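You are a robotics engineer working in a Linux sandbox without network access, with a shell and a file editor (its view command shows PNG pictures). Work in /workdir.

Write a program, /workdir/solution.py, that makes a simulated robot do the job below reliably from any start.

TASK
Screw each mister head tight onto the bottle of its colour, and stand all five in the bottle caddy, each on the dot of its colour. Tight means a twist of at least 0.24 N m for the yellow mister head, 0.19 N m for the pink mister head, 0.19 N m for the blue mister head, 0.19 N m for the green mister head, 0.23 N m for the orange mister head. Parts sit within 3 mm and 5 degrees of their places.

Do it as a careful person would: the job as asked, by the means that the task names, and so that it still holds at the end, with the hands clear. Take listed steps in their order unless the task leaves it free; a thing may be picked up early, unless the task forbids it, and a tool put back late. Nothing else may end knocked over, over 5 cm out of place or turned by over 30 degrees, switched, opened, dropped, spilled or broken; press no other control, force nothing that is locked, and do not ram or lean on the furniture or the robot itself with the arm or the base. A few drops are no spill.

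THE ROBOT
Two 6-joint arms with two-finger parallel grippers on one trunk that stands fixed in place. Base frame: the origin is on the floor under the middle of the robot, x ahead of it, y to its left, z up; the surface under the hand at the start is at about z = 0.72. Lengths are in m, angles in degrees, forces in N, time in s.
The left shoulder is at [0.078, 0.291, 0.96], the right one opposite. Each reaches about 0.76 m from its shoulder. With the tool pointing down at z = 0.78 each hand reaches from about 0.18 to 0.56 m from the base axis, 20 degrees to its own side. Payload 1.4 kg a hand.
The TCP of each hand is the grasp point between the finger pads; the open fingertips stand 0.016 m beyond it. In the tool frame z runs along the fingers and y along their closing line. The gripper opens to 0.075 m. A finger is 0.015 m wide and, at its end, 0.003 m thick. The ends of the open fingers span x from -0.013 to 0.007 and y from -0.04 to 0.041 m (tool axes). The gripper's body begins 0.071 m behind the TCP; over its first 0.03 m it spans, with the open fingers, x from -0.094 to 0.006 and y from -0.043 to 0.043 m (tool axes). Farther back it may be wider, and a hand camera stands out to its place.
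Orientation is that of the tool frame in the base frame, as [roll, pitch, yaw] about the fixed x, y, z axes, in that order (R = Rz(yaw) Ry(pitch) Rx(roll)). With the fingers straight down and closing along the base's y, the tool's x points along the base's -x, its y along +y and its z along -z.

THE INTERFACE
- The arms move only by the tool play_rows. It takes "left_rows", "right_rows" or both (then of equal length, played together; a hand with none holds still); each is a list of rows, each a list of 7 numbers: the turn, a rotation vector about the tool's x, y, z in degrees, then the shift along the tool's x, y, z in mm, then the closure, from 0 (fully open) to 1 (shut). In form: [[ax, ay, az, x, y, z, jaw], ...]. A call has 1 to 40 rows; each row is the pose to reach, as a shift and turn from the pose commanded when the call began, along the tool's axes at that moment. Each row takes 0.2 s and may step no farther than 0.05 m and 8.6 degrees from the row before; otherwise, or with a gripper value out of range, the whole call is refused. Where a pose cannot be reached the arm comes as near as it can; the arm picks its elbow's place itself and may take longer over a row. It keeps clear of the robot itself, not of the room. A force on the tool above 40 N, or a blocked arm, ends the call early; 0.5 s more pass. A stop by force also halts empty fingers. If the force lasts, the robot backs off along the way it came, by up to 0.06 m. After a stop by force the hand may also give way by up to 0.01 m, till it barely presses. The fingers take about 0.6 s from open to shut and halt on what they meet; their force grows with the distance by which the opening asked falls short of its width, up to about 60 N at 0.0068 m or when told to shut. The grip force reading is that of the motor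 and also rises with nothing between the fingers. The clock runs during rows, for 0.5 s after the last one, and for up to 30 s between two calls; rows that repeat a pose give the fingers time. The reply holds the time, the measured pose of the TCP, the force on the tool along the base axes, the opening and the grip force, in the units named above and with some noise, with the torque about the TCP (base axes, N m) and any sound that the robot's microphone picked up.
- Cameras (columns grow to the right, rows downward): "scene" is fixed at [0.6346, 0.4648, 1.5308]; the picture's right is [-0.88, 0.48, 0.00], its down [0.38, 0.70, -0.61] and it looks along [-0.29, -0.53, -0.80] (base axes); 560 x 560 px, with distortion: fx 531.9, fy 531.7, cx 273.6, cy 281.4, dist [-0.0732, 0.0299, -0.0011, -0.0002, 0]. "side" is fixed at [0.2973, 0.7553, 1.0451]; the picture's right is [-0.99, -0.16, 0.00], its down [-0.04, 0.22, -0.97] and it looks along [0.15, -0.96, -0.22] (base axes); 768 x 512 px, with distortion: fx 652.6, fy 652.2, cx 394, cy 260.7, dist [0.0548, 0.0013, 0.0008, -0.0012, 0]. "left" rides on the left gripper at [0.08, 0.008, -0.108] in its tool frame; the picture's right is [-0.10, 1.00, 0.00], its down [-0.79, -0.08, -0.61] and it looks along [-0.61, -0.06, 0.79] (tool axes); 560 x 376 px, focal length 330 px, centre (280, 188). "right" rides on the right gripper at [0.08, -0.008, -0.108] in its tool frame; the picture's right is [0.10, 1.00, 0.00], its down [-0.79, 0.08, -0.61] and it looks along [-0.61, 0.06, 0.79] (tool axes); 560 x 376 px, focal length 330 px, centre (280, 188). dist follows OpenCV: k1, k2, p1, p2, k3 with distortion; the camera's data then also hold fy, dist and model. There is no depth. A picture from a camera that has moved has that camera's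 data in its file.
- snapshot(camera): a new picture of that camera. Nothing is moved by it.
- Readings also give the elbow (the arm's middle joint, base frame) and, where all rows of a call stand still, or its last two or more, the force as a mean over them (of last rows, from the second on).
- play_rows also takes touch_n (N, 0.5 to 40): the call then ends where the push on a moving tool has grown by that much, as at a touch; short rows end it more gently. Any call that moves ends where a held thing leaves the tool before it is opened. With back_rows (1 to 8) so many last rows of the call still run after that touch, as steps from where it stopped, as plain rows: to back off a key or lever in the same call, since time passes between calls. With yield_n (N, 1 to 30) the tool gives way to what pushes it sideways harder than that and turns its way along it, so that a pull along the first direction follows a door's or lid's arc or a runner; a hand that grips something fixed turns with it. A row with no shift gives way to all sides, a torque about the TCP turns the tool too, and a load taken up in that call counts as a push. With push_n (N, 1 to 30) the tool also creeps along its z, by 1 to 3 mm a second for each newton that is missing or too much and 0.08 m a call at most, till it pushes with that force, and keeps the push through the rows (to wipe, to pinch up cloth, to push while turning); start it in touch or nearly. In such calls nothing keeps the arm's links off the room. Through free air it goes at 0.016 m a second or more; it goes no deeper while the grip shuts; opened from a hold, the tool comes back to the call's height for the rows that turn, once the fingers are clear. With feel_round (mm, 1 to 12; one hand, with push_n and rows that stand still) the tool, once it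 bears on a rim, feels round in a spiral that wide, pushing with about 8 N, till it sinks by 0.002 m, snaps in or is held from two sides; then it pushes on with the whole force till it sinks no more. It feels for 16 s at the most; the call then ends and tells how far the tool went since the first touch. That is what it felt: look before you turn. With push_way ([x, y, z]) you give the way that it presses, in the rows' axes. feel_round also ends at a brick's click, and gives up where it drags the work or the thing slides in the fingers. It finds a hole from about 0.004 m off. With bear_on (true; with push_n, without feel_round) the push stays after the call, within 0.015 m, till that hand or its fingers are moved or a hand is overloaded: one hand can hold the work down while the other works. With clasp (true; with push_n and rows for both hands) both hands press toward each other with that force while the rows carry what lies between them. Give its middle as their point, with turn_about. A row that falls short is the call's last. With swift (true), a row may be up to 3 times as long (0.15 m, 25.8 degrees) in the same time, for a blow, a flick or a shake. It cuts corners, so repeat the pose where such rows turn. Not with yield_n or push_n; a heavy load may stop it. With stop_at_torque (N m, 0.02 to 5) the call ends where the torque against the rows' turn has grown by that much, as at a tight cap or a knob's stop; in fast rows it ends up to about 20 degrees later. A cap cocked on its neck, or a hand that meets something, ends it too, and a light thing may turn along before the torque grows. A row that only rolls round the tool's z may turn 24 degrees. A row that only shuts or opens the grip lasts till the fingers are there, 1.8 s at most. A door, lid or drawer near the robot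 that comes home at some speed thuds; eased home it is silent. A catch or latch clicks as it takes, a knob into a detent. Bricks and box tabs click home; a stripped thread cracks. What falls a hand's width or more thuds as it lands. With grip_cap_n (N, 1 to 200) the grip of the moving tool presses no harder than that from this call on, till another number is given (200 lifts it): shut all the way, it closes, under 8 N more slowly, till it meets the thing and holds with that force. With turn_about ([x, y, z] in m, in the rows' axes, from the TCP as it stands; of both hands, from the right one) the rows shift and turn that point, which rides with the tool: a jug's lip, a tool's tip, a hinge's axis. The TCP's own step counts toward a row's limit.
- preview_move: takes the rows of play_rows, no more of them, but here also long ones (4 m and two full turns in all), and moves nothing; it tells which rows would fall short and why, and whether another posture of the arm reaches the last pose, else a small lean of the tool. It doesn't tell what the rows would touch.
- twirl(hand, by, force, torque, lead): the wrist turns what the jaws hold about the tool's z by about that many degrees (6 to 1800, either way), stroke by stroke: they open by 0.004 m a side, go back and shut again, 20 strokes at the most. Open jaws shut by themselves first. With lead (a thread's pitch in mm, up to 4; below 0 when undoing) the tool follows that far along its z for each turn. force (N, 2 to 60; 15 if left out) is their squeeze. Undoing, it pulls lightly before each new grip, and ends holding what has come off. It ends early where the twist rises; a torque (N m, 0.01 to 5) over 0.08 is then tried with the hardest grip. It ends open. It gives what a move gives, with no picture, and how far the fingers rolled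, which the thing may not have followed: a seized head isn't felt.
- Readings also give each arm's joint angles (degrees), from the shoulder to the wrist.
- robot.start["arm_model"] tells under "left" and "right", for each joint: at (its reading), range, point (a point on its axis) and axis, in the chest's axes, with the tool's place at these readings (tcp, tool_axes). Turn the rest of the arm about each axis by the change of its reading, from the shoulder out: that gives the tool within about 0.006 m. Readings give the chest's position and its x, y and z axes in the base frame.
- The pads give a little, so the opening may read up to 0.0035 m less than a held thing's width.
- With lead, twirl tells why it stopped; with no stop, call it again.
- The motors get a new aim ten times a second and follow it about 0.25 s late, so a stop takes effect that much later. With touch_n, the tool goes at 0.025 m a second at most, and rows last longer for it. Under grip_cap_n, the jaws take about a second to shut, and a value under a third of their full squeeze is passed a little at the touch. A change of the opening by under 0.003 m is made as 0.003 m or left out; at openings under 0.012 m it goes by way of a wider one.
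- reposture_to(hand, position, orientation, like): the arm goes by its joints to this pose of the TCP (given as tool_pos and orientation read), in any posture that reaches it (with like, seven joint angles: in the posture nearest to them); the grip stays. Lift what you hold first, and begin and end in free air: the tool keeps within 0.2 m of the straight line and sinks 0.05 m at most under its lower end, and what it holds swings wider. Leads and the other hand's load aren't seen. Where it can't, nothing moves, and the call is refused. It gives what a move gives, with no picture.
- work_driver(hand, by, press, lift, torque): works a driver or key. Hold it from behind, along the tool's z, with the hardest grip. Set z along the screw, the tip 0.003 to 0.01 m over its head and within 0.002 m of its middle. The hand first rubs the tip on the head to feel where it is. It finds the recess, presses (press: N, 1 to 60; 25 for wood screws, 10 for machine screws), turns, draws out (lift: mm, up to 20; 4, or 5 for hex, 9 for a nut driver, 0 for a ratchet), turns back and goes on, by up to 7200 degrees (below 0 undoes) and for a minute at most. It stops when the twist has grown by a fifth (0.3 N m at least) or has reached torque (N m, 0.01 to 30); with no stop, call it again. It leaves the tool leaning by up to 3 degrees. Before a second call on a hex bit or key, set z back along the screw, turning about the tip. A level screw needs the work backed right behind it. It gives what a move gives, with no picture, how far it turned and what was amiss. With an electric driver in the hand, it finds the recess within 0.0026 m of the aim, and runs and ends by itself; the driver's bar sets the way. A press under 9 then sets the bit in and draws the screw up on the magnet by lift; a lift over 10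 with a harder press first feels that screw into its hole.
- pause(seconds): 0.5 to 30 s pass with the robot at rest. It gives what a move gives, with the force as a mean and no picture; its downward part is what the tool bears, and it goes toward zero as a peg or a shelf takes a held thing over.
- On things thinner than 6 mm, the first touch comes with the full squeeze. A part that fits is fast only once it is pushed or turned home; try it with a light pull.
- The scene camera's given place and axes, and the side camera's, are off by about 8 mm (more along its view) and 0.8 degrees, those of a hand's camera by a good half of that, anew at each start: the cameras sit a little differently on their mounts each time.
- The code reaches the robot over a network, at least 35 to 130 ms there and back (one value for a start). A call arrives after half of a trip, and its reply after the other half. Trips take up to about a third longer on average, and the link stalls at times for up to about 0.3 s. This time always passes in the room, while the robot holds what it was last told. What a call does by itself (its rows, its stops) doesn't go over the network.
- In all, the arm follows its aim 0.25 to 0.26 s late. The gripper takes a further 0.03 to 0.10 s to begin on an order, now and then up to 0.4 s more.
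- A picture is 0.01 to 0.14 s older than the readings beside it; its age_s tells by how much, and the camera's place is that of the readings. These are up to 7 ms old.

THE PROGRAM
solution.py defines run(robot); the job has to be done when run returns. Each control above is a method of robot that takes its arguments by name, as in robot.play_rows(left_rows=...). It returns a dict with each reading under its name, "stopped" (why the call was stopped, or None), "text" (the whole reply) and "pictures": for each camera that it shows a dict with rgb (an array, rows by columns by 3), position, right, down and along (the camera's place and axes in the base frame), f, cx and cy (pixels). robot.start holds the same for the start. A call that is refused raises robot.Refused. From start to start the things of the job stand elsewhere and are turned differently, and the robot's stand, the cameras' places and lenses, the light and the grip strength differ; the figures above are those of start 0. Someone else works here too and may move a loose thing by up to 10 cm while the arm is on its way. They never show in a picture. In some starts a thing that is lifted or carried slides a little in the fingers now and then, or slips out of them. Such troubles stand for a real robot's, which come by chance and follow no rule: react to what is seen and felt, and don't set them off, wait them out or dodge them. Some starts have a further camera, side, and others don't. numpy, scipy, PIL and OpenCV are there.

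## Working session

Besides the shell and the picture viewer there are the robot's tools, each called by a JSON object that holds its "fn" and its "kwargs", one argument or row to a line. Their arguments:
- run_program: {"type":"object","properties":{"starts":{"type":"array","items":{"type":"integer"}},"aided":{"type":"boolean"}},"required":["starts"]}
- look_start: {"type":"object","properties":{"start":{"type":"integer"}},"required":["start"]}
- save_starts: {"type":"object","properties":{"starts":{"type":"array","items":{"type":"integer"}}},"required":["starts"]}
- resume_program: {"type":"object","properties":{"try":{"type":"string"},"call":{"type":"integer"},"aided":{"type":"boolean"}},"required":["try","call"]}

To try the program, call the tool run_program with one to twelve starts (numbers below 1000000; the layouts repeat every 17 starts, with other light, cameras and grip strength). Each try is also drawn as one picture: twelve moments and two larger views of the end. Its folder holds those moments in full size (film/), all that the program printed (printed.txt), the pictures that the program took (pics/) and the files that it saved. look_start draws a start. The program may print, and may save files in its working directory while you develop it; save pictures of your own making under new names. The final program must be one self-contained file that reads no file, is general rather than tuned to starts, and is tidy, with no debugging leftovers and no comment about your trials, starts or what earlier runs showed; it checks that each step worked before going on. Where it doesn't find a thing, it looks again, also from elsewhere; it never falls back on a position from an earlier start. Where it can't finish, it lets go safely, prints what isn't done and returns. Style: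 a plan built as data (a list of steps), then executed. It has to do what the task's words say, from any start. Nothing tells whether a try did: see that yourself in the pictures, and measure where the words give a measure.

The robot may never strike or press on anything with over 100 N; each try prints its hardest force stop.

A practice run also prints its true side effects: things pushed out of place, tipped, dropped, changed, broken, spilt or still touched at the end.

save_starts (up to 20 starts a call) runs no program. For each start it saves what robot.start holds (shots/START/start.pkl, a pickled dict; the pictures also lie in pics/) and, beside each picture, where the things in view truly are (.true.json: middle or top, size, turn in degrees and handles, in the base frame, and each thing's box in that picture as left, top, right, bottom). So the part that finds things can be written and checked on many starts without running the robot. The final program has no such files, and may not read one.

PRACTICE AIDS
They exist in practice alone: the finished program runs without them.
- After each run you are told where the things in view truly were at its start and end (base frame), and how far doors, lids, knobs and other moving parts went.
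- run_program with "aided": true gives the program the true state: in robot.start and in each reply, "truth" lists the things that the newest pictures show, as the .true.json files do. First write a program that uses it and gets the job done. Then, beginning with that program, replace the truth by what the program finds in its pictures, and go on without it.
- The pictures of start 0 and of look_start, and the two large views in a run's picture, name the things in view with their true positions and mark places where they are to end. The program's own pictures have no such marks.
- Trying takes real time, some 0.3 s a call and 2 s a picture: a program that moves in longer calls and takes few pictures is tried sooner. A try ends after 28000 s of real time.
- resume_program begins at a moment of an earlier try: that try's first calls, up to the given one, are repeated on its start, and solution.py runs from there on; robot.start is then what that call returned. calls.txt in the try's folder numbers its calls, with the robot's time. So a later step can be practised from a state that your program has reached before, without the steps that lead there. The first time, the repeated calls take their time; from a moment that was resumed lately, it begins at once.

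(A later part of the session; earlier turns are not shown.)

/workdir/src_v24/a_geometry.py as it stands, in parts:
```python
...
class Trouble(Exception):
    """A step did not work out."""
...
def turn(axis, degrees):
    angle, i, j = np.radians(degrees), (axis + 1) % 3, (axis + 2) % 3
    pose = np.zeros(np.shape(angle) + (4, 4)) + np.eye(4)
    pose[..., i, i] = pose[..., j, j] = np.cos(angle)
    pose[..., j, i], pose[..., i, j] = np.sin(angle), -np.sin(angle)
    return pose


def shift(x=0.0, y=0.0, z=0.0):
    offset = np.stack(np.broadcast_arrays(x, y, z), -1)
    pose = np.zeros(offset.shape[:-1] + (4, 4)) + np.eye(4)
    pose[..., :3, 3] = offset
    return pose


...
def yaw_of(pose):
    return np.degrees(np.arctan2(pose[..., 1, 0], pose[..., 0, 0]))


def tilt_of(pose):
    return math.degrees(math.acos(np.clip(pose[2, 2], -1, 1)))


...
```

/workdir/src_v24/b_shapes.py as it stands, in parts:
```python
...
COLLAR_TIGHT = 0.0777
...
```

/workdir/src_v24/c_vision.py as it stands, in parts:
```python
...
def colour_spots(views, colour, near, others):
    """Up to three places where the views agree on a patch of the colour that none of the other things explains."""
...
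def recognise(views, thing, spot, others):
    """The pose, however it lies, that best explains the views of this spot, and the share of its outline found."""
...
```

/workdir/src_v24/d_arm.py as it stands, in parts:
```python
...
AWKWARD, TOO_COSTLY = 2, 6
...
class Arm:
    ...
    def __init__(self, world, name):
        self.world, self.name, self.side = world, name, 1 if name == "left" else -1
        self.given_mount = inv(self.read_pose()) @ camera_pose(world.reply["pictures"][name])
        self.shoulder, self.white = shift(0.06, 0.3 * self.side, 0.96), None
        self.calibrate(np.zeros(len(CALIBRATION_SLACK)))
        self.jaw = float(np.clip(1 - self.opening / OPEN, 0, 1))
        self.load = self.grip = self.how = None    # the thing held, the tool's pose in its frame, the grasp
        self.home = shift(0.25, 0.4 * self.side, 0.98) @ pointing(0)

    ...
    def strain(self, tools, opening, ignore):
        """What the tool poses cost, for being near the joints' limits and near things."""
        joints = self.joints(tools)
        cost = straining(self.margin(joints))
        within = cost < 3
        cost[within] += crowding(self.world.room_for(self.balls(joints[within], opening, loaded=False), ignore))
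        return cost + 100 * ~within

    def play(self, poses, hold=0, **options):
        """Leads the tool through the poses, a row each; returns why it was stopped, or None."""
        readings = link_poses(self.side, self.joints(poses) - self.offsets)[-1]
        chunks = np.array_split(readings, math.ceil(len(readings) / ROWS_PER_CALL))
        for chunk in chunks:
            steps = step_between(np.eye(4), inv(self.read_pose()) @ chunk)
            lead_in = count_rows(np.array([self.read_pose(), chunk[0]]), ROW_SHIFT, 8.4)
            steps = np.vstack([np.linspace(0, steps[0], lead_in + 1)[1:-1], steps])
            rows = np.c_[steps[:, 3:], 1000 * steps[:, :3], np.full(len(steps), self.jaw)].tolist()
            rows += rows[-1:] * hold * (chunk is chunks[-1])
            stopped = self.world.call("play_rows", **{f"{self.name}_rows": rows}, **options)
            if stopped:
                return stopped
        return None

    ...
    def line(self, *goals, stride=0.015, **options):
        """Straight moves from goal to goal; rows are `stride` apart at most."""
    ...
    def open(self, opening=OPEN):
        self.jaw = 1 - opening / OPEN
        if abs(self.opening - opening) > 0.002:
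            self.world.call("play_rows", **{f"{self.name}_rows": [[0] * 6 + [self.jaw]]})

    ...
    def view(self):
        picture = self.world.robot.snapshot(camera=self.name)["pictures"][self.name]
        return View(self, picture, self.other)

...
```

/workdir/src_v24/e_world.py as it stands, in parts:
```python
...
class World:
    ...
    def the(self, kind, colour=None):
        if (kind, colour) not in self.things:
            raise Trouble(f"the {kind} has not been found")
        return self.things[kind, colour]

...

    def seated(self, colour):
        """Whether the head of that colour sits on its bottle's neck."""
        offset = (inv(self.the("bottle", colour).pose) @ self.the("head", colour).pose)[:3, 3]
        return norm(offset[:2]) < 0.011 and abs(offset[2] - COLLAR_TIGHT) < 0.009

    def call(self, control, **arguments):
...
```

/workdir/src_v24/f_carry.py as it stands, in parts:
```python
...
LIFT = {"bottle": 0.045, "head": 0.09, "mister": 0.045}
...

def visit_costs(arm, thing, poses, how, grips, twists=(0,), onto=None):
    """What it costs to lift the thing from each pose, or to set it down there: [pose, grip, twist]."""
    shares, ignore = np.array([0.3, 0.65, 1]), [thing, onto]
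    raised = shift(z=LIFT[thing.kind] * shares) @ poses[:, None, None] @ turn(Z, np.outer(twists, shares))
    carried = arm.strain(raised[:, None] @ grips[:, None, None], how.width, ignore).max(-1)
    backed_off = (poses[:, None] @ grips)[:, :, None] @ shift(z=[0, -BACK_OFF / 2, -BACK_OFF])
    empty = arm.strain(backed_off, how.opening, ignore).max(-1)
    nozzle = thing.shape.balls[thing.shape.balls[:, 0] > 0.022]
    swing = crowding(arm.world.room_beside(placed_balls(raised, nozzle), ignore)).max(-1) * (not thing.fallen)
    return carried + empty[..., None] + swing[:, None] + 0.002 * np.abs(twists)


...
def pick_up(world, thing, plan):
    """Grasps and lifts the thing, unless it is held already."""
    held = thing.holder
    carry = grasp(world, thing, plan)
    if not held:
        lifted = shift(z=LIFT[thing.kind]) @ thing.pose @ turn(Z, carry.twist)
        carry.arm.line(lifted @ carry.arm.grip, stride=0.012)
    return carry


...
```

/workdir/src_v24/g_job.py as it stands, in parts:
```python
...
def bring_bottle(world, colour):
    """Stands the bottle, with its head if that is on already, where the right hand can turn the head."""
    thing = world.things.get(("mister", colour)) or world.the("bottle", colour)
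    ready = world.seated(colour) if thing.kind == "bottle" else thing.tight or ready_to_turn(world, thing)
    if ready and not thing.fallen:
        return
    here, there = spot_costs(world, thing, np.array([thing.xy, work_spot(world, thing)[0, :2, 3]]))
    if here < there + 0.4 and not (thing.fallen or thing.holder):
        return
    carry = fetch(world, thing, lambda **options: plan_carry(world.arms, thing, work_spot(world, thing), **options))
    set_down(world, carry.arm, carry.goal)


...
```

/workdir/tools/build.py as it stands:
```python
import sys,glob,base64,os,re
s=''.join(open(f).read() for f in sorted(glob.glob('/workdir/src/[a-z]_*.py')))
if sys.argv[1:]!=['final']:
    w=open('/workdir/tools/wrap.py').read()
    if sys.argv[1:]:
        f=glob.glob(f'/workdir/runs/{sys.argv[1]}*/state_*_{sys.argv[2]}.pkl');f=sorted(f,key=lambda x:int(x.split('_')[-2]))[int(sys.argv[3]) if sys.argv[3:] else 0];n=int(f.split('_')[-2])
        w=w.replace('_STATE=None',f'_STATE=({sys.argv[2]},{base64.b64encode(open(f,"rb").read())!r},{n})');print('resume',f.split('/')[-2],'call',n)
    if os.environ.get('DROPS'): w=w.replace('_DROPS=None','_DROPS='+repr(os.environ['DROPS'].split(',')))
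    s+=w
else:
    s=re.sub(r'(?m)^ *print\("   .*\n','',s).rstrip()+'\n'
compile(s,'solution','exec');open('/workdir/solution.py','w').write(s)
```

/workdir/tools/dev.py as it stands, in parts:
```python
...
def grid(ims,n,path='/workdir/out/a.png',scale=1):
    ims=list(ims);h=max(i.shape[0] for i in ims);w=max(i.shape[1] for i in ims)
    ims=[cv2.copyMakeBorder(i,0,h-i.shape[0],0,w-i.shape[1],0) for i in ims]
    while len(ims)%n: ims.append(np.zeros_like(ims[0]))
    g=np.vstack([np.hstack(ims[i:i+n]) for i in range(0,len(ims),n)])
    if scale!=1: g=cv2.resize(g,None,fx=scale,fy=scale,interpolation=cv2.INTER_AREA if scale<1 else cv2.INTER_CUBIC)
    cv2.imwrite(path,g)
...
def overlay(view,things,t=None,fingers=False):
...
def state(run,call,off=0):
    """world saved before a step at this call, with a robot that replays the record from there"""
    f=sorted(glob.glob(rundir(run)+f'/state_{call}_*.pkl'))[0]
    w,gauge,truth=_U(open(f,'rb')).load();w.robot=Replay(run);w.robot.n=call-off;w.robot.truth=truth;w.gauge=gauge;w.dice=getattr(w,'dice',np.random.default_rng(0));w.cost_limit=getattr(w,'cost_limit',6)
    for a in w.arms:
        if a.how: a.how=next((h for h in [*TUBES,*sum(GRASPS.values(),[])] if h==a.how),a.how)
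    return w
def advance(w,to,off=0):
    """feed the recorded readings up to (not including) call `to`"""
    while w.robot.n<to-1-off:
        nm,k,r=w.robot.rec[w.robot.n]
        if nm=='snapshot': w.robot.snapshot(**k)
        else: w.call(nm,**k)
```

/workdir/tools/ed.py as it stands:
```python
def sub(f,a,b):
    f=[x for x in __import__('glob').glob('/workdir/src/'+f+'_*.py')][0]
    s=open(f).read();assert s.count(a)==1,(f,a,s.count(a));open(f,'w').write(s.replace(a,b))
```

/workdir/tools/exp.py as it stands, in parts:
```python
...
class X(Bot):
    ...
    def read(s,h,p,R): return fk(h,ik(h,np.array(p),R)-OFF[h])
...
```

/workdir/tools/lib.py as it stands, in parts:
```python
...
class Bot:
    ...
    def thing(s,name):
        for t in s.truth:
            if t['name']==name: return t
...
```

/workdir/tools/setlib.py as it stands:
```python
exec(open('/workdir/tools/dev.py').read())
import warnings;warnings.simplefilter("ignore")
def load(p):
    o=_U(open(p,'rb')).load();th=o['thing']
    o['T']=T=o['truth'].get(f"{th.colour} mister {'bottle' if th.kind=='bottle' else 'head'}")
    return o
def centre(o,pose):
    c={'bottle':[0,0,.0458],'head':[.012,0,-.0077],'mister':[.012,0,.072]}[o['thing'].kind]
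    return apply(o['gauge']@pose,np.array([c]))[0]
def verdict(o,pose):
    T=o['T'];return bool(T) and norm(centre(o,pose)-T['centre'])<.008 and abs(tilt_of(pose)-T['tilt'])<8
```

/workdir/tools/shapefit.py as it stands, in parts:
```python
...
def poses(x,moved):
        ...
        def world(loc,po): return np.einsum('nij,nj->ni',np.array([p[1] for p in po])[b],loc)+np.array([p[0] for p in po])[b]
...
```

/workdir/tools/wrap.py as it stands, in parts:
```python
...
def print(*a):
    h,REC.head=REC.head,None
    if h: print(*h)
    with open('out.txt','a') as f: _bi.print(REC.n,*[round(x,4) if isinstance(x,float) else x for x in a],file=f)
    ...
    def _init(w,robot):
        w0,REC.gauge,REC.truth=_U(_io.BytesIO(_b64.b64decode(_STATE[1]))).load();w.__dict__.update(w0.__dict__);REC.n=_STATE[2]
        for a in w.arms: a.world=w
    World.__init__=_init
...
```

View /workdir/out/a.png

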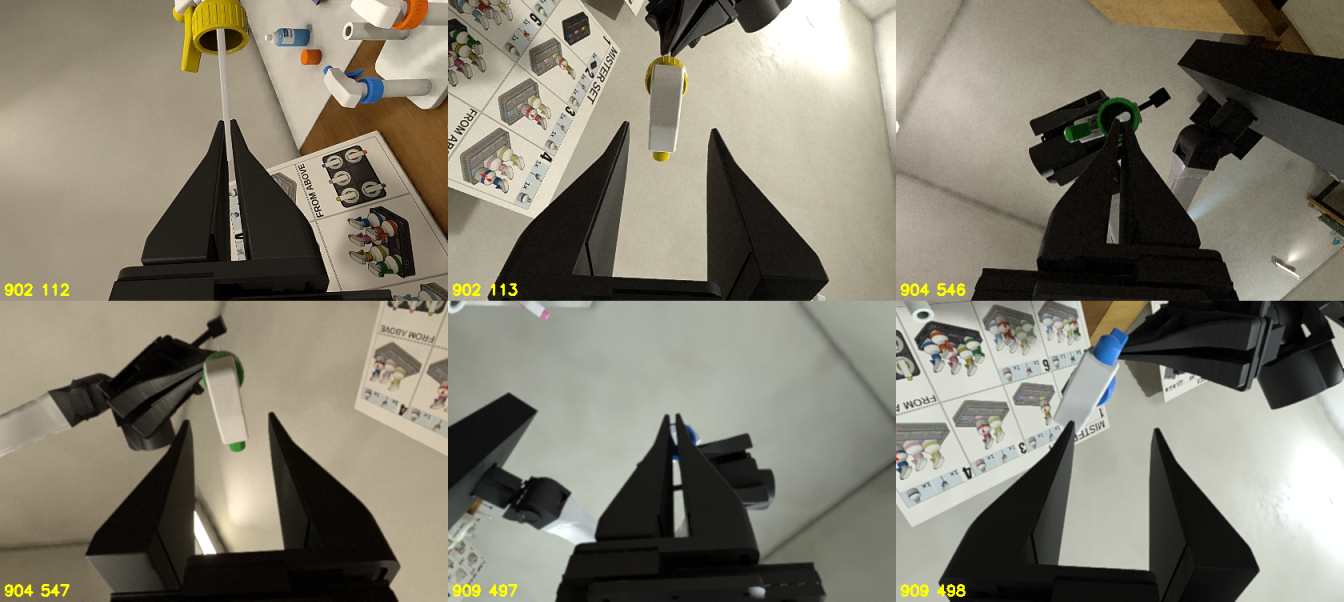

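```bash
cd /workdir; python - <<'E'
exec(open('/workdir/tools/ed.py').read())
sub('d','''        self.home = shift(0.25''','''        self.blocked = []                          # tool poses that it was stopped on its way to
        self.home = shift(0.25''')
sub('d','''"""What the tool poses cost, for being near the joints' limits and near things."""''','''"""What the tool poses cost, for being near the joints' limits, near things or like a blocked one."""''')
sub('d','''        return cost + 100 * ~within''','''        for pose in self.blocked:
            cost += AWKWARD * (norm(tools - pose, axis=-2) < [0.3, 0.3, 0.3, 0.02]).all(-1)
        return cost + 100 * ~within''')
sub('d','''        if stopped:
            raise Trouble(f"the {self.name} arm was stopped''','''        if stopped:
            self.blocked.append(poses[-1])
            raise Trouble(f"the {self.name} arm was stopped''')
sub('e','''    def seated(self, colour):
        """Whether the head of that colour sits on its bottle's neck."""
        offset = (inv(self.the("bottle", colour).pose) @ self.the("head", colour).pose)[:3, 3]
        return norm(offset[:2]) < 0.011 and abs(offset[2] - COLLAR_TIGHT) < 0.009
''','''    def tube_in_neck(self, colour):
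        """Whether the head of that colour has its tube in its bottle, be it ever so askew."""
        mouth = (inv(self.the("head", colour).pose) @ self.the("bottle", colour).pose @ shift(z=0.09))[:3, 3]
        return norm(mouth[:2]) < 0.015 and -0.065 < mouth[2] < 0.025

    def seated(self, colour):
        """Whether the head of that colour sits on its bottle's neck."""
        head = self.the("head", colour)
        offset = (inv(self.the("bottle", colour).pose) @ head.pose)[:3, 3]
        return norm(offset[:2]) < 0.011 and abs(offset[2] - COLLAR_TIGHT) < 0.009 and not head.fallen
''')
sub('g','''ready = world.seated(colour) if thing.kind''','''ready = world.tube_in_neck(colour) if thing.kind''')
sub('f','''def visit_costs(''','''def lifted(poses, heights):
    """The poses raised: straight up, or along their axis where that leans, as a tube does in a hole."""
    axes = poses[..., :3, 2]
    ways = np.where((0.7 < axes[..., 2:]) & (axes[..., 2:] < 0.98), axes, [0, 0, 1])
    return shift(*np.moveaxis(ways, -1, 0) * heights) @ poses


def visit_costs(''')
sub('f','''raised = shift(z=LIFT[thing.kind] * shares) @ poses[:, None, None] @ turn(Z, np.outer(twists, shares))''','''raised = lifted(poses[:, None, None], LIFT[thing.kind] * shares) @ turn(Z, np.outer(twists, shares))''')
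sub('f','''        lifted = shift(z=LIFT[thing.kind]) @ thing.pose @ turn(Z, carry.twist)
        carry.arm.line(lifted @ carry.arm.grip, stride=0.012)''','''        carry.arm.line(lifted(thing.pose, LIFT[thing.kind]) @ turn(Z, carry.twist) @ carry.arm.grip, stride=0.012)''')
E
python tools/build.py; timeout 400 python tools/fake3.py 0 5 2>&1 | tail -12; awk '$1>=360 && $1<=388' runs/026_start908/out.txt | cut -c1-120 | head; cat tools/stuck.py | head -20; ls runs/026_start904/state_3* runs/026_start907/state_5* runs/026_start910/state_[34]* runs/026_start908/state_3*
```

```text
0 calls 330 rows 2611 pics 112 cpu 21 
     bL0/0:0.0 hR0/0:0.1 mR*-0/0:0.0 mL0/0:0.0 
     bL20/0:0.1 hR0/0:0.1 mR*0/0:0.0 mL10/0:0.1 
     bL0/0:0.0 hR20/-25:0.2 mR*0/0:0.0 mR*0/0:0.2 
     bL0/0:0.0 hR0/0:0.1 mR*0/0:0.0 mL0/0:0.0 
     bL0/0:0.0 hR10/0:0.1 mR*0/0:0.0 mR*0/0:0.1
5 calls 332 rows 2665 pics 110 cpu 19 
     bL0/0:0.0 hR30/-25:0.3 mR*0/0:0.0 mL0/0:0.0 
     bL0/0:0.0 hR0/0:0.1 mR*0/0:0.0 mR*0/0:0.6 
     bL0/0:0.0 hR30/-25:0.6 mR*0/0:0.0 mR*0/0:0.1 
     bL0/0:0.0 hR0/0:0.1 mR*0/0:0.0 mL0/0:0.0 
     bL0/0:0.0 hR20/-25:0.2 mR*0/0:0.0 mR*0/0:0.0 [hover m1 c9]
369 ## 7 find_parts pink t 680.6
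369    watch left 1.76 -45 20 -50 0.25
371    watch left 2.06 -150 44 0 0.25
374    watch right 1.95 105 44 0 0.25
376    watch right 2.48 45 44 25 0.25
377    recognise the pink head 0.2492 [0.209 0.005 0.853] 127.3271
378    watch right 1.66 -30 20 25 0.25
381    watch right 1.97 120 32 0 0.25
384    watch left 2.05 -135 44 0 0.25
386    watch left 2.54 15 44 0 0.25
import warnings;warnings.simplefilter('ignore')
# stuck.py RUN:CALL:COLOUR.. : go on from a saved state with a fake robot
import sys
_a=[a for a in sys.argv[1:] if a!='-v'];sys.argv=sys.argv[:1]+['-v']*('-v' in sys.argv)
exec(open('/workdir/tools/fake3.py').read())
P=builtins.print
for a in _a:
    run,call,colour=a.split(':');w=state(run,int(call));f=Fake(0);f.r=w.reply;f.w=w;w.robot=f;LOG=[];t0=time.time()
    for arm in w.arms: f.wd[arm.name]=arm.opening
    th=[t for t in w.things.values() if t.colour==colour and t.fallen][0];o=f'{a} {th} {th.pose[:3,3].round(3)} tilt {tilt_of(th.pose):.0f}'
    for _ in range(2):
        try: bring_bottle(w,colour);th.kind=='head' and seat_head(w,colour);break
        except Trouble as t: LOG.append('FAIL '+str(t)[:34])
    P(o,*LOG,f't{time.time()-t0:.0f}',flush=True)
runs/026_start904/state_314_14.pkl
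runs/026_start904/state_314_8.pkl
runs/026_start904/state_32_2.pkl
runs/026_start904/state_334_15.pkl
runs/026_start904/state_371_16.pkl
runs/026_start904/state_384_17.pkl
runs/026_start907/state_525_21.pkl
runs/026_start907/state_538_21.pkl
runs/026_start907/state_548_21.pkl
runs/026_start907/state_558_21.pkl
runs/026_start907/state_568_26.pkl
runs/026_start907/state_583_27.pkl
runs/026_start908/state_320_9.pkl
runs/026_start908/state_32_2.pkl
runs/026_start908/state_336_7.pkl
runs/026_start908/state_387_15.pkl
runs/026_start908/state_387_7.pkl
runs/026_start908/state_398_13.pkl
runs/026_start910/state_318_9.pkl
runs/026_start910/state_32_2.pkl
runs/026_start910/state_332_7.pkl
runs/026_start910/state_373_8.pkl
runs/026_start910/state_398_9.pkl
runs/026_start910/state_416_7.pkl
runs/026_start910/state_458_8.pkl
runs/026_start910/state_484_9.pkl
runs/026_start910/state_498_14.pkl
runs/026_start910/state_49_3.pkl
```

```bash
cd /workdir; grep -n "^def " tools/dev.py; sed -n 1,40p tools/exp5.py | cut -c1-260; timeout 300 python tools/stuck.py 026_start904:314:pink 026_start910:373:pink 2>&1 | tail -4
```

```text
6:def rundir(r): return glob.glob(f'/workdir/runs/{r}*')[0]
7:def records(r):
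26:def grid(ims,n,path='/workdir/out/a.png',scale=1):
33:def bgr(rgb,t=None,gain=1.15):
37:def overlay(view,things,t=None,fingers=False):
46:def true_xy(truth,th):
54:def state(run,call,off=0):
61:def advance(w,to,off=0):
exec(open('/workdir/tools/setlib.py').read())
from multiprocessing import Pool
def one(p):
    o=load(p);T=o['T'];th=o['thing']
    if th.kind=='head': th.shape=head_shape(th.colour)
    t=time.time();s,q=recognise(o['views'],th,o['spot'],o['others'])
    d=T and norm(o['spot'][:2]-T['centre'][:2])
    return p[17:-4],d,s,verdict(o,q),time.time()-t
F=[f for n in sys.argv[1:] for f in sorted(glob.glob(f'/workdir/out/set/{n}*'))]
R=Pool(2).map(one,F,1)
print('right',*sorted(f'{r[2]:.2f}' for r in R if r[3]))
print('no truth',*[f'{r[0]}:{r[2]:.2f}' for r in R if r[1] is None])
print('missed',*[f'{r[0]}:{r[2]:.2f}' for r in R if r[1] and r[1]<.08 and (not r[3] or r[2]<.45)])
print('false',*[f'{r[0]}:{r[2]:.2f}' for r in R if r[1] and r[1]>.08 and r[2]>.3]);print('time',np.mean([r[4] for r in R]),max(r[4] for r in R))
  File "/workdir/src/d_arm.py", line 94, in strain
    for pose in self.blocked:
                ^^^^^^^^^^^^
AttributeError: 'Arm' object has no attribute 'blocked'
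```

```bash
cd /workdir; sed -n 54,80p tools/dev.py | cut -c1-240; sed -i 's/^        for a in w.arms: a.world=w$/        for a in w.arms: a.world=w;a.__dict__.setdefault("blocked",[])/' tools/wrap.py; sed -i 's/for arm in w.arms: f.wd\[arm.name\]=arm.opening/for arm in w.arms: f.wd[arm.name]=arm.opening;arm.__dict__.setdefault("blocked",[])/' tools/stuck.py; timeout 300 python tools/stuck.py 026_start904:314:pink 026_start910:373:pink 2>&1 | tail -4
```

```text
def state(run,call,off=0):
    """world saved before a step at this call, with a robot that replays the record from there"""
    f=sorted(glob.glob(rundir(run)+f'/state_{call}_*.pkl'))[0]
    w,gauge,truth=_U(open(f,'rb')).load();w.robot=Replay(run);w.robot.n=call-off;w.robot.truth=truth;w.gauge=gauge;w.dice=getattr(w,'dice',np.random.default_rng(0));w.cost_limit=getattr(w,'cost_limit',6)
    for a in w.arms:
        if a.how: a.how=next((h for h in [*TUBES,*sum(GRASPS.values(),[])] if h==a.how),a.how)
    return w
def advance(w,to,off=0):
    """feed the recorded readings up to (not including) call `to`"""
    while w.robot.n<to-1-off:
        nm,k,r=w.robot.rec[w.robot.n]
        if nm=='snapshot': w.robot.snapshot(**k)
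        else: w.call(nm,**k)
026_start904:314:pink the pink head [0.253 0.003 0.81 ] tilt 24 hR30/0:0.2 t1
026_start910:373:pink the pink head [0.255 0.09  0.81 ] tilt 24 hR0/0:0.1 t1
```

```bash
cd /workdir; cat > /tmp/r908.py <<'E'
exec(open('/workdir/tools/dev.py').read())
w=state('026_start908',336)
for a in w.arms: a.blocked=[]
rec=w.robot.rec;V=[]
for n in range(369,378):
    if rec[n-1][0]=='snapshot':
        advance(w,n);V.append(getattr(w,rec[n-1][1]['camera']).view())
V=V[-4:];th=[t for t in w.lost if t.colour=='pink'][0];others=list(w.things.values())
spot=colour_spots(V,'pink',np.array([.21,.01,.83]),others);print(spot)
for sp in (spot[0],np.array([.215,.01,.835])):
    s,p=recognise(V,th,sp,others);print(s,p[:3,3],tilt_of(p),yaw_of(p))
    th.pose=p
    if sp is spot[0]: grid([overlay(v,[th]) for v in V],2,scale=1)
E
timeout 300 python /tmp/r908.py
```

```text
[array([0.196, 0.008, 0.825]), array([ 0.148, -0.04 ,  0.75 ]), array([0.212, 0.08 , 0.75 ])]
0.24920127795527156 [0.2092 0.005  0.8525] 126.69149415473073 -111.02568208534628
0.25961538461538464 [0.2091 0.0052 0.8526] 127.26128670533173 -111.19568452746569<string>:57: DeprecationWarning: Pickle, copy, and deepcopy support will be removed from itertools in Python 3.14.
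```

View /workdir/out/a.png

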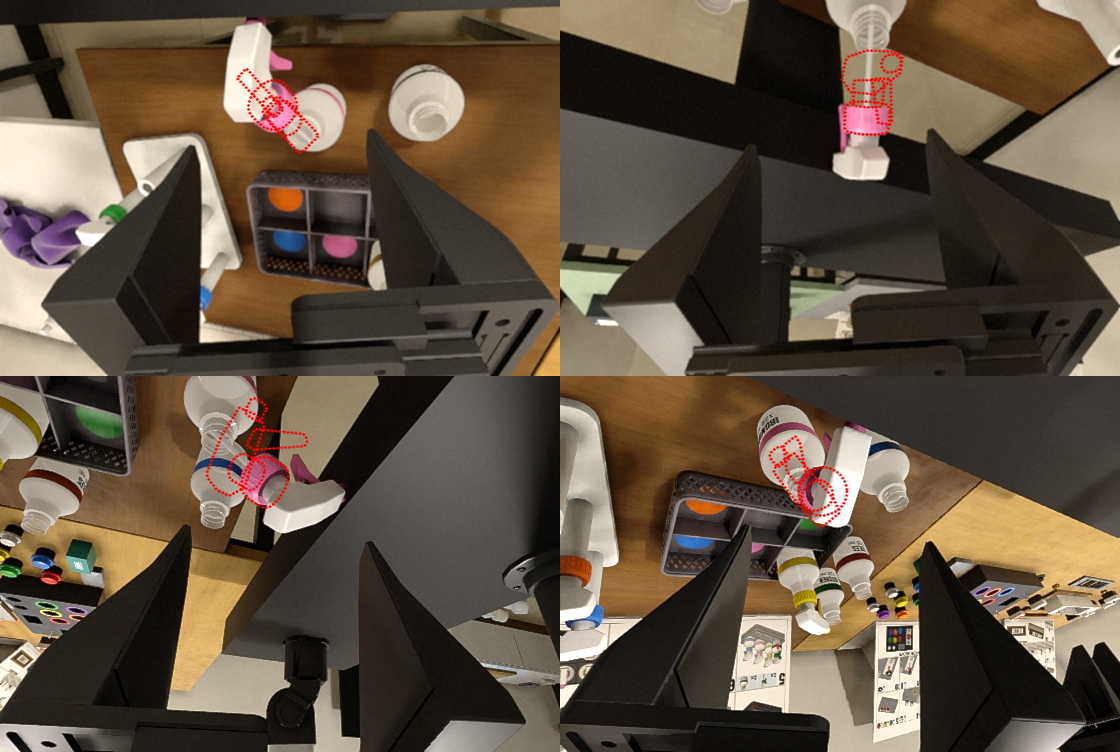

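```bash
cd /workdir; DROPS=head,head,head python tools/build.py; grep -c "Timer(3300" solution.py
```

```text
1
```

{"fn": "run_program", "kwargs": {
  "starts": [904,907,910,911,912,913,914,915],
  "aided": true
}}

```text
start 904: the program ran to its end; ended at 1749 s after 927 calls; force stops 0; side effects: none; picture: runs/027_start904/film.png
truly, at the start (base frame, m): bottle caddy middle [0.39, 0.032, 0.74], turned -68.0 degrees; yellow mister bottle middle [0.342, 0.258, 0.766], turned -99.0 degrees; pink mister bottle middle [0.574, 0.24, 0.766], turned -67.0 degrees; blue mister bottle middle [0.258, 0.233, 0.766], turned -89.0 degrees; green mister bottle middle [0.487, 0.258, 0.766], turned -99.0 degrees; orange mister bottle middle [0.414, 0.208, 0.766], turned -81.0 degrees; yellow mister head middle [0.521, -0.203, 0.794], turned -94.0 degrees; pink mister head middle [0.398, -0.148, 0.794], turned 86.0 degrees; blue mister head middle [0.566, -0.159, 0.794], turned 86.0 degrees; green mister head middle [0.437, -0.197, 0.794], turned -94.0 degrees; orange mister head middle [0.482, -0.153, 0.794], turned 86.0 degrees; screen cloth middle [0.501, -0.467, 0.741], its own corners [[0.494, -0.351, 0.721], [0.483, -0.453, 0.721], [0.431, -0.604, 0.721], [0.548, -0.413, 0.747]], 26% lying open; battery pack middle [0.418, 0.407, 0.736], turned -90.0 degrees; white arcade button middle [0.513, 0.385, 0.734], turned -90.0 degrees; drip stand middle [0.481, -0.177, 0.768], turned -94.0 degrees; blue arcade button middle [0.483, 0.445, 0.734], turned -90.0 degrees
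truly, at the end (base frame, m): bottle caddy middle [0.391, 0.033, 0.74], turned -68.0 degrees; yellow mister bottle middle [0.397, 0.109, 0.77], turned 80.0 degrees; pink mister bottle middle [0.423, 0.045, 0.77], turned -115.0 degrees; blue mister bottle middle [0.447, -0.018, 0.77], turned -50.0 degrees; green mister bottle middle [0.334, 0.083, 0.77], turned -133.0 degrees; orange mister bottle middle [0.384, -0.042, 0.77], turned 134.0 degrees; yellow mister head middle [0.404, 0.12, 0.795], turned -120.0 degrees; pink mister head middle [0.432, 0.054, 0.795], turned -135.0 degrees; blue mister head middle [0.456, -0.027, 0.795], turned 135.0 degrees; green mister head middle [0.345, 0.077, 0.795], turned 151.0 degrees; orange mister head middle [0.393, -0.051, 0.795], turned 135.0 degrees; battery pack middle [0.418, 0.407, 0.736], turned -90.0 degrees; battery cover middle [0.414, 0.498, 0.727], turned -90.0 degrees; blue arcade button middle [0.483, 0.445, 0.734], turned -90.0 degrees; red arcade button middle [0.483, 0.509, 0.734], turned -90.0 degrees; screen cloth middle [0.501, -0.467, 0.741], its own corners [[0.494, -0.351, 0.721], [0.483, -0.453, 0.721], [0.431, -0.604, 0.721], [0.548, -0.413, 0.747]], 26% lying open

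start 907: the program ran to its end; ended at 1643 s after 855 calls; force stops 0; side effects: none; picture: runs/027_start907/film.png
truly, at the start (base frame, m): bottle caddy middle [0.479, 0.045, 0.74], turned -94.0 degrees; yellow mister bottle middle [0.442, 0.233, 0.766], turned -87.0 degrees; pink mister bottle middle [0.657, 0.097, 0.766], turned -101.0 degrees; blue mister bottle middle [0.354, 0.24, 0.766], turned -89.0 degrees; green mister bottle middle [0.591, 0.269, 0.766], turned -92.0 degrees; orange mister bottle middle [0.515, 0.204, 0.766], turned -91.0 degrees; yellow mister head middle [0.484, -0.168, 0.794], turned -86.0 degrees; pink mister head middle [0.355, -0.13, 0.794], turned 94.0 degrees; blue mister head middle [0.523, -0.119, 0.794], turned 94.0 degrees; green mister head middle [0.4, -0.174, 0.794], turned -86.0 degrees; orange mister head middle [0.439, -0.124, 0.794], turned 94.0 degrees; drip stand middle [0.44, -0.148, 0.768], turned -86.0 degrees; battery cover middle [0.514, 0.498, 0.727], turned -90.0 degrees; battery pack middle [0.518, 0.407, 0.736], turned -90.0 degrees; blue arcade button middle [0.583, 0.445, 0.734], turned -90.0 degrees; red arcade button middle [0.583, 0.509, 0.734], turned -90.0 degrees
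truly, at the end (base frame, m): bottle caddy middle [0.479, 0.045, 0.74], turned -94.0 degrees; yellow mister bottle middle [0.518, 0.11, 0.77], turned -75.0 degrees; pink mister bottle middle [0.512, 0.042, 0.77], turned -177.0 degrees; blue mister bottle middle [0.507, -0.026, 0.77], turned -7.0 degrees; green mister bottle middle [0.349, -0.002, 0.766], turned -98.0 degrees; orange mister bottle middle [0.44, -0.021, 0.77], turned -64.0 degrees; yellow mister head middle [0.531, 0.107, 0.795], turned 165.0 degrees; pink mister head middle [0.523, 0.036, 0.795], turned 150.0 degrees; blue mister head middle [0.501, -0.037, 0.795], turned 61.0 degrees; green mister head middle [0.59, -0.195, 0.737], turned -89.0 degrees; orange mister head middle [0.431, -0.012, 0.795], turned -45.0 degrees; battery pack middle [0.518, 0.407, 0.736], turned -90.0 degrees; drip stand middle [0.441, -0.148, 0.768], turned -86.0 degrees; blue arcade button middle [0.583, 0.445, 0.734], turned -90.0 degrees; screen cloth middle [0.601, -0.467, 0.741], its own corners [[0.594, -0.351, 0.721], [0.583, -0.453, 0.721], [0.531, -0.604, 0.721], [0.648, -0.413, 0.747]], 26% lying open; white arcade button middle [0.613, 0.385, 0.734], turned -90.0 degrees

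start 910: the program ran to its end; ended at 1424 s after 754 calls; force stops 0; side effects: none; picture: runs/027_start910/film.png
truly, at the start (base frame, m): bottle caddy middle [0.407, 0.036, 0.74], turned -79.0 degrees; yellow mister bottle middle [0.343, 0.239, 0.766], turned -95.0 degrees; pink mister bottle middle [0.567, 0.146, 0.766], turned -79.0 degrees; blue mister bottle middle [0.257, 0.222, 0.766], turned -77.0 degrees; green mister bottle middle [0.573, 0.235, 0.766], turned -107.0 degrees; orange mister bottle middle [0.427, 0.243, 0.766], turned -96.0 degrees; yellow mister head middle [0.426, -0.182, 0.794], turned -86.0 degrees; pink mister head middle [0.297, -0.143, 0.794], turned 94.0 degrees; blue mister head middle [0.465, -0.132, 0.794], turned 94.0 degrees; green mister head middle [0.342, -0.187, 0.794], turned -86.0 degrees; orange mister head middle [0.381, -0.138, 0.794], turned 94.0 degrees; battery pack middle [0.418, 0.407, 0.736], turned -90.0 degrees; battery cover middle [0.414, 0.498, 0.727], turned -90.0 degrees; screen cloth middle [0.501, -0.467, 0.741], its own corners [[0.494, -0.351, 0.721], [0.483, -0.453, 0.721], [0.431, -0.604, 0.721], [0.548, -0.413, 0.747]], 26% lying open; blue arcade button middle [0.483, 0.445, 0.734], turned -90.0 degrees; red arcade button middle [0.483, 0.509, 0.734], turned -90.0 degrees
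truly, at the end (base frame, m): bottle caddy middle [0.409, 0.037, 0.74], turned -78.0 degrees; yellow mister bottle middle [0.428, 0.109, 0.77], turned 21.0 degrees; pink mister bottle middle [0.158, 0.302, 0.029], turned 10.0 degrees; blue mister bottle middle [0.456, -0.022, 0.77], turned 130.0 degrees; green mister bottle middle [0.362, 0.097, 0.77], turned -140.0 degrees; orange mister bottle middle [0.391, -0.038, 0.77], turned 111.0 degrees; yellow mister head middle [0.434, 0.121, 0.795], turned -119.0 degrees; pink mister head middle [0.163, 0.272, 0.022], turned 165.0 degrees; blue mister head middle [0.463, -0.033, 0.795], turned 121.0 degrees; green mister head middle [0.353, 0.106, 0.795], turned -43.0 degrees; orange mister head middle [0.382, -0.029, 0.795], turned -45.0 degrees; battery pack middle [0.418, 0.407, 0.736], turned -90.0 degrees; battery cover middle [0.414, 0.498, 0.727], turned -90.0 degrees; blue arcade button middle [0.483, 0.445, 0.734], turned -90.0 degrees; red arcade button middle [0.483, 0.509, 0.734], turned -90.0 degrees; screen cloth middle [0.501, -0.467, 0.741], its own corners [[0.494, -0.351, 0.721], [0.483, -0.453, 0.721], [0.431, -0.604, 0.721], [0.548, -0.413, 0.747]], 26% lying open

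start 911: the program ran to its end; ended at 1544 s after 759 calls; force stops 0; side effects: none; picture: runs/027_start911/film.png
truly, at the start (base frame, m): bottle caddy middle [0.39, 0.041, 0.74], turned -79.0 degrees; yellow mister bottle middle [0.342, 0.258, 0.766], turned -99.0 degrees; pink mister bottle middle [0.559, 0.175, 0.766], turned -117.0 degrees; blue mister bottle middle [0.263, 0.212, 0.766], turned -107.0 degrees; green mister bottle middle [0.524, 0.26, 0.766], turned -94.0 degrees; orange mister bottle middle [0.443, 0.221, 0.766], turned -104.0 degrees; yellow mister head middle [0.531, -0.194, 0.794], turned -95.0 degrees; pink mister head middle [0.409, -0.136, 0.794], turned 85.0 degrees; blue mister head middle [0.577, -0.151, 0.794], turned 85.0 degrees; green mister head middle [0.447, -0.187, 0.794], turned -95.0 degrees; orange mister head middle [0.493, -0.144, 0.794], turned 85.0 degrees; screen cloth middle [0.501, -0.467, 0.741], its own corners [[0.494, -0.351, 0.721], [0.483, -0.453, 0.721], [0.431, -0.604, 0.721], [0.548, -0.413, 0.747]], 26% lying open; battery pack middle [0.418, 0.407, 0.736], turned -90.0 degrees; battery cover middle [0.414, 0.498, 0.727], turned -90.0 degrees; blue arcade button middle [0.483, 0.445, 0.734], turned -90.0 degrees; red arcade button middle [0.483, 0.509, 0.734], turned -90.0 degrees
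truly, at the end (base frame, m): bottle caddy middle [0.39, 0.041, 0.74], turned -79.0 degrees; yellow mister bottle middle [0.41, 0.113, 0.77], turned 147.0 degrees; pink mister bottle middle [0.425, 0.047, 0.77], turned -137.0 degrees; blue mister bottle middle [0.436, -0.019, 0.77], turned -139.0 degrees; green mister bottle middle [0.345, 0.102, 0.77], turned -154.0 degrees; orange mister bottle middle [0.26, -0.098, 0.766], turned -149.0 degrees; yellow mister head middle [0.416, 0.124, 0.795], turned -120.0 degrees; pink mister head middle [0.438, 0.047, 0.795], turned -180.0 degrees; blue mister head middle [0.445, -0.028, 0.795], turned 136.0 degrees; green mister head middle [0.339, 0.113, 0.795], turned -60.0 degrees; orange mister head middle [0.375, -0.058, 0.773], turned -55.0 degrees; battery pack middle [0.418, 0.407, 0.736], turned -90.0 degrees; battery cover middle [0.414, 0.498, 0.727], turned -90.0 degrees; blue arcade button middle [0.483, 0.445, 0.734], turned -90.0 degrees; screen cloth middle [0.501, -0.468, 0.74], its own corners [[0.49, -0.353, 0.721], [0.483, -0.453, 0.721], [0.431, -0.604, 0.721], [0.551, -0.413, 0.747]], 26% lying open; red arcade button middle [0.483, 0.509, 0.734], turned -90.0 degrees

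start 912: the program ran to its end; ended at 1336 s after 682 calls; force stops 0; side effects: none; picture: runs/027_start912/film.png
truly, at the start (base frame, m): bottle caddy middle [0.429, 0.047, 0.74], turned -84.0 degrees; yellow mister bottle middle [0.342, 0.258, 0.766], turned -99.0 degrees; pink mister bottle middle [0.573, 0.234, 0.766], turned -82.0 degrees; blue mister bottle middle [0.253, 0.242, 0.766], turned -88.0 degrees; green mister bottle middle [0.488, 0.254, 0.766], turned -97.0 degrees; orange mister bottle middle [0.414, 0.208, 0.766], turned -81.0 degrees; yellow mister head middle [0.446, -0.192, 0.794], turned -99.0 degrees; pink mister head middle [0.328, -0.127, 0.794], turned 81.0 degrees; blue mister head middle [0.494, -0.152, 0.794], turned 81.0 degrees; green mister head middle [0.363, -0.179, 0.794], turned -99.0 degrees; orange mister head middle [0.411, -0.139, 0.794], turned 81.0 degrees; drip stand middle [0.408, -0.162, 0.768], turned -99.0 degrees; battery pack middle [0.418, 0.407, 0.736], turned -90.0 degrees; battery cover middle [0.414, 0.498, 0.727], turned -90.0 degrees; blue arcade button middle [0.483, 0.445, 0.734], turned -90.0 degrees; red arcade button middle [0.483, 0.509, 0.734], turned -90.0 degrees
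truly, at the end (base frame, m): bottle caddy middle [0.429, 0.047, 0.74], turned -84.0 degrees; yellow mister bottle middle [0.455, 0.118, 0.77], turned 61.0 degrees; pink mister bottle middle [0.462, 0.051, 0.77], turned 90.0 degrees; blue mister bottle middle [0.471, -0.016, 0.77], turned 98.0 degrees; green mister bottle middle [0.288, -0.002, 0.766], turned -159.0 degrees; orange mister bottle middle [0.402, -0.025, 0.77], turned 121.0 degrees; yellow mister head middle [0.461, 0.129, 0.795], turned -120.0 degrees; pink mister head middle [0.474, 0.048, 0.795], turned 165.0 degrees; blue mister head middle [0.475, -0.028, 0.795], turned 105.0 degrees; green mister head middle [0.244, -0.113, 0.734], turned -115.0 degrees; orange mister head middle [0.408, -0.036, 0.795], turned 120.0 degrees; battery pack middle [0.418, 0.407, 0.736], turned -90.0 degrees; battery cover middle [0.414, 0.498, 0.727], turned -90.0 degrees; blue arcade button middle [0.483, 0.445, 0.734], turned -90.0 degrees; screen cloth middle [0.501, -0.467, 0.741], its own corners [[0.494, -0.351, 0.721], [0.483, -0.453, 0.721], [0.431, -0.604, 0.721], [0.548, -0.413, 0.747]], 26% lying open; red arcade button middle [0.483, 0.509, 0.734], turned -90.0 degrees

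start 913: the program ran to its end; ended at 1382 s after 731 calls; force stops 0; side effects: none; picture: runs/027_start913/film.png
truly, at the start (base frame, m): bottle caddy middle [0.406, 0.053, 0.74], turned -88.0 degrees; yellow mister bottle middle [0.34, 0.254, 0.766], turned -88.0 degrees; pink mister bottle middle [0.576, 0.226, 0.766], turned -69.0 degrees; blue mister bottle middle [0.263, 0.205, 0.766], turned -97.0 degrees; green mister bottle middle [0.488, 0.251, 0.766], turned -97.0 degrees; orange mister bottle middle [0.414, 0.208, 0.766], turned -81.0 degrees; yellow mister head middle [0.469, -0.175, 0.794], turned -83.0 degrees; pink mister head middle [0.338, -0.145, 0.794], turned 97.0 degrees; blue mister head middle [0.504, -0.124, 0.794], turned 97.0 degrees; green mister head middle [0.385, -0.186, 0.794], turned -83.0 degrees; orange mister head middle [0.421, -0.134, 0.794], turned 97.0 degrees; battery pack middle [0.418, 0.407, 0.736], turned -90.0 degrees; battery cover middle [0.414, 0.498, 0.727], turned -90.0 degrees; blue arcade button middle [0.483, 0.445, 0.734], turned -90.0 degrees; red arcade button middle [0.483, 0.509, 0.734], turned -90.0 degrees; white arcade button middle [0.513, 0.385, 0.734], turned -90.0 degrees
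truly, at the end (base frame, m): bottle caddy middle [0.406, 0.053, 0.74], turned -88.0 degrees; yellow mister bottle middle [0.439, 0.121, 0.77], turned 55.0 degrees; pink mister bottle middle [0.439, 0.054, 0.77], turned -133.0 degrees; blue mister bottle middle [0.442, -0.013, 0.77], turned -25.0 degrees; green mister bottle middle [0.261, 0.001, 0.766], turned -156.0 degrees; orange mister bottle middle [0.373, -0.015, 0.77], turned 110.0 degrees; yellow mister head middle [0.446, 0.132, 0.795], turned -120.0 degrees; pink mister head middle [0.45, 0.048, 0.795], turned 150.0 degrees; blue mister head middle [0.453, -0.02, 0.795], turned 150.0 degrees; green mister head middle [0.189, 0.088, 0.064], turned 14.0 degrees; orange mister head middle [0.364, -0.006, 0.795], turned -45.0 degrees; battery pack middle [0.418, 0.407, 0.736], turned -90.0 degrees; battery cover middle [0.414, 0.498, 0.727], turned -90.0 degrees; blue arcade button middle [0.483, 0.445, 0.734], turned -90.0 degrees; screen cloth middle [0.501, -0.467, 0.741], its own corners [[0.494, -0.351, 0.721], [0.483, -0.453, 0.721], [0.431, -0.604, 0.721], [0.548, -0.413, 0.747]], 26% lying open; red arcade button middle [0.483, 0.509, 0.734], turned -90.0 degrees

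start 914: the program ran to its end; ended at 1518 s after 779 calls; force stops 0; side effects: mi green head is still touched; picture: runs/027_start914/film.png
truly, at the start (base frame, m): bottle caddy middle [0.387, 0.037, 0.74], turned -92.0 degrees; yellow mister bottle middle [0.342, 0.258, 0.766], turned -99.0 degrees; pink mister bottle middle [0.558, 0.131, 0.766], turned -93.0 degrees; blue mister bottle middle [0.265, 0.23, 0.766], turned -84.0 degrees; green mister bottle middle [0.538, 0.238, 0.766], turned -76.0 degrees; orange mister bottle middle [0.447, 0.239, 0.766], turned -92.0 degrees; yellow mister head middle [0.525, -0.194, 0.794], turned -83.0 degrees; pink mister head middle [0.394, -0.164, 0.794], turned 97.0 degrees; blue mister head middle [0.56, -0.143, 0.794], turned 97.0 degrees; green mister head middle [0.441, -0.205, 0.794], turned -83.0 degrees; orange mister head middle [0.477, -0.154, 0.794], turned 97.0 degrees; battery pack middle [0.418, 0.407, 0.736], turned -90.0 degrees; battery cover middle [0.414, 0.498, 0.727], turned -90.0 degrees; blue arcade button middle [0.483, 0.445, 0.734], turned -90.0 degrees; red arcade button middle [0.483, 0.509, 0.734], turned -90.0 degrees; screen cloth middle [0.501, -0.467, 0.741], its own corners [[0.494, -0.351, 0.721], [0.483, -0.453, 0.721], [0.431, -0.604, 0.721], [0.548, -0.413, 0.747]], 26% lying open
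truly, at the end (base frame, m): bottle caddy middle [0.387, 0.037, 0.74], turned -92.0 degrees; yellow mister bottle middle [0.423, 0.103, 0.77], turned 44.0 degrees; pink mister bottle middle [0.421, 0.036, 0.77], turned -172.0 degrees; blue mister bottle middle [0.419, -0.032, 0.77], turned -58.0 degrees; green mister bottle middle [0.261, -0.005, 0.766], turned -148.0 degrees; orange mister bottle middle [0.351, -0.031, 0.77], turned -129.0 degrees; yellow mister head middle [0.426, 0.116, 0.795], turned -105.0 degrees; pink mister head middle [0.432, 0.029, 0.795], turned 150.0 degrees; blue mister head middle [0.428, -0.041, 0.795], turned 135.0 degrees; green mister head middle [0.105, -0.051, 0.198], turned -109.0 degrees; orange mister head middle [0.342, -0.022, 0.795], turned -45.0 degrees; battery pack middle [0.418, 0.407, 0.736], turned -90.0 degrees; battery cover middle [0.414, 0.498, 0.727], turned -90.0 degrees; blue arcade button middle [0.483, 0.445, 0.734], turned -90.0 degrees; red arcade button middle [0.483, 0.509, 0.734], turned -90.0 degrees; white arcade button middle [0.513, 0.385, 0.734], turned -90.0 degrees

start 915: the program ran to its end; ended at 1738 s after 893 calls; force stops 0; side effects: none; picture: runs/027_start915/film.png
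truly, at the start (base frame, m): bottle caddy middle [0.396, 0.038, 0.74], turned -86.0 degrees; yellow mister bottle middle [0.342, 0.258, 0.766], turned -99.0 degrees; pink mister bottle middle [0.55, 0.111, 0.766], turned -77.0 degrees; blue mister bottle middle [0.25, 0.224, 0.766], turned -86.0 degrees; green mister bottle middle [0.497, 0.264, 0.766], turned -121.0 degrees; orange mister bottle middle [0.412, 0.234, 0.766], turned -90.0 degrees; yellow mister head middle [0.48, -0.195, 0.794], turned -95.0 degrees; pink mister head middle [0.359, -0.138, 0.794], turned 85.0 degrees; blue mister head middle [0.526, -0.151, 0.794], turned 85.0 degrees; green mister head middle [0.397, -0.188, 0.794], turned -95.0 degrees; orange mister head middle [0.442, -0.145, 0.794], turned 85.0 degrees; battery pack middle [0.418, 0.407, 0.736], turned -90.0 degrees; battery cover middle [0.414, 0.498, 0.727], turned -90.0 degrees; blue arcade button middle [0.483, 0.445, 0.734], turned -90.0 degrees; red arcade button middle [0.483, 0.509, 0.734], turned -90.0 degrees; white arcade button middle [0.513, 0.385, 0.734], turned -90.0 degrees
truly, at the end (base frame, m): bottle caddy middle [0.396, 0.038, 0.74], turned -86.0 degrees; yellow mister bottle middle [0.427, 0.111, 0.77], turned 44.0 degrees; pink mister bottle middle [0.431, 0.041, 0.77], turned 173.0 degrees; blue mister bottle middle [0.436, -0.027, 0.77], turned 166.0 degrees; green mister bottle middle [0.359, 0.106, 0.77], turned -22.0 degrees; orange mister bottle middle [0.368, -0.031, 0.77], turned 122.0 degrees; yellow mister head middle [0.434, 0.122, 0.795], turned -122.0 degrees; pink mister head middle [0.442, 0.035, 0.795], turned 150.0 degrees; blue mister head middle [0.445, -0.036, 0.795], turned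 136.0 degrees; green mister head middle [0.353, 0.117, 0.795], turned -60.0 degrees; orange mister head middle [0.359, -0.022, 0.795], turned -44.0 degrees; battery pack middle [0.418, 0.407, 0.736], turned -90.0 degrees; battery cover middle [0.414, 0.498, 0.727], turned -90.0 degrees; blue arcade button middle [0.483, 0.445, 0.734], turned -90.0 degrees; screen cloth middle [0.501, -0.467, 0.741], its own corners [[0.494, -0.351, 0.721], [0.483, -0.453, 0.721], [0.431, -0.604, 0.721], [0.548, -0.413, 0.747]], 26% lying open; red arcade button middle [0.483, 0.509, 0.734], turned -90.0 degrees
```

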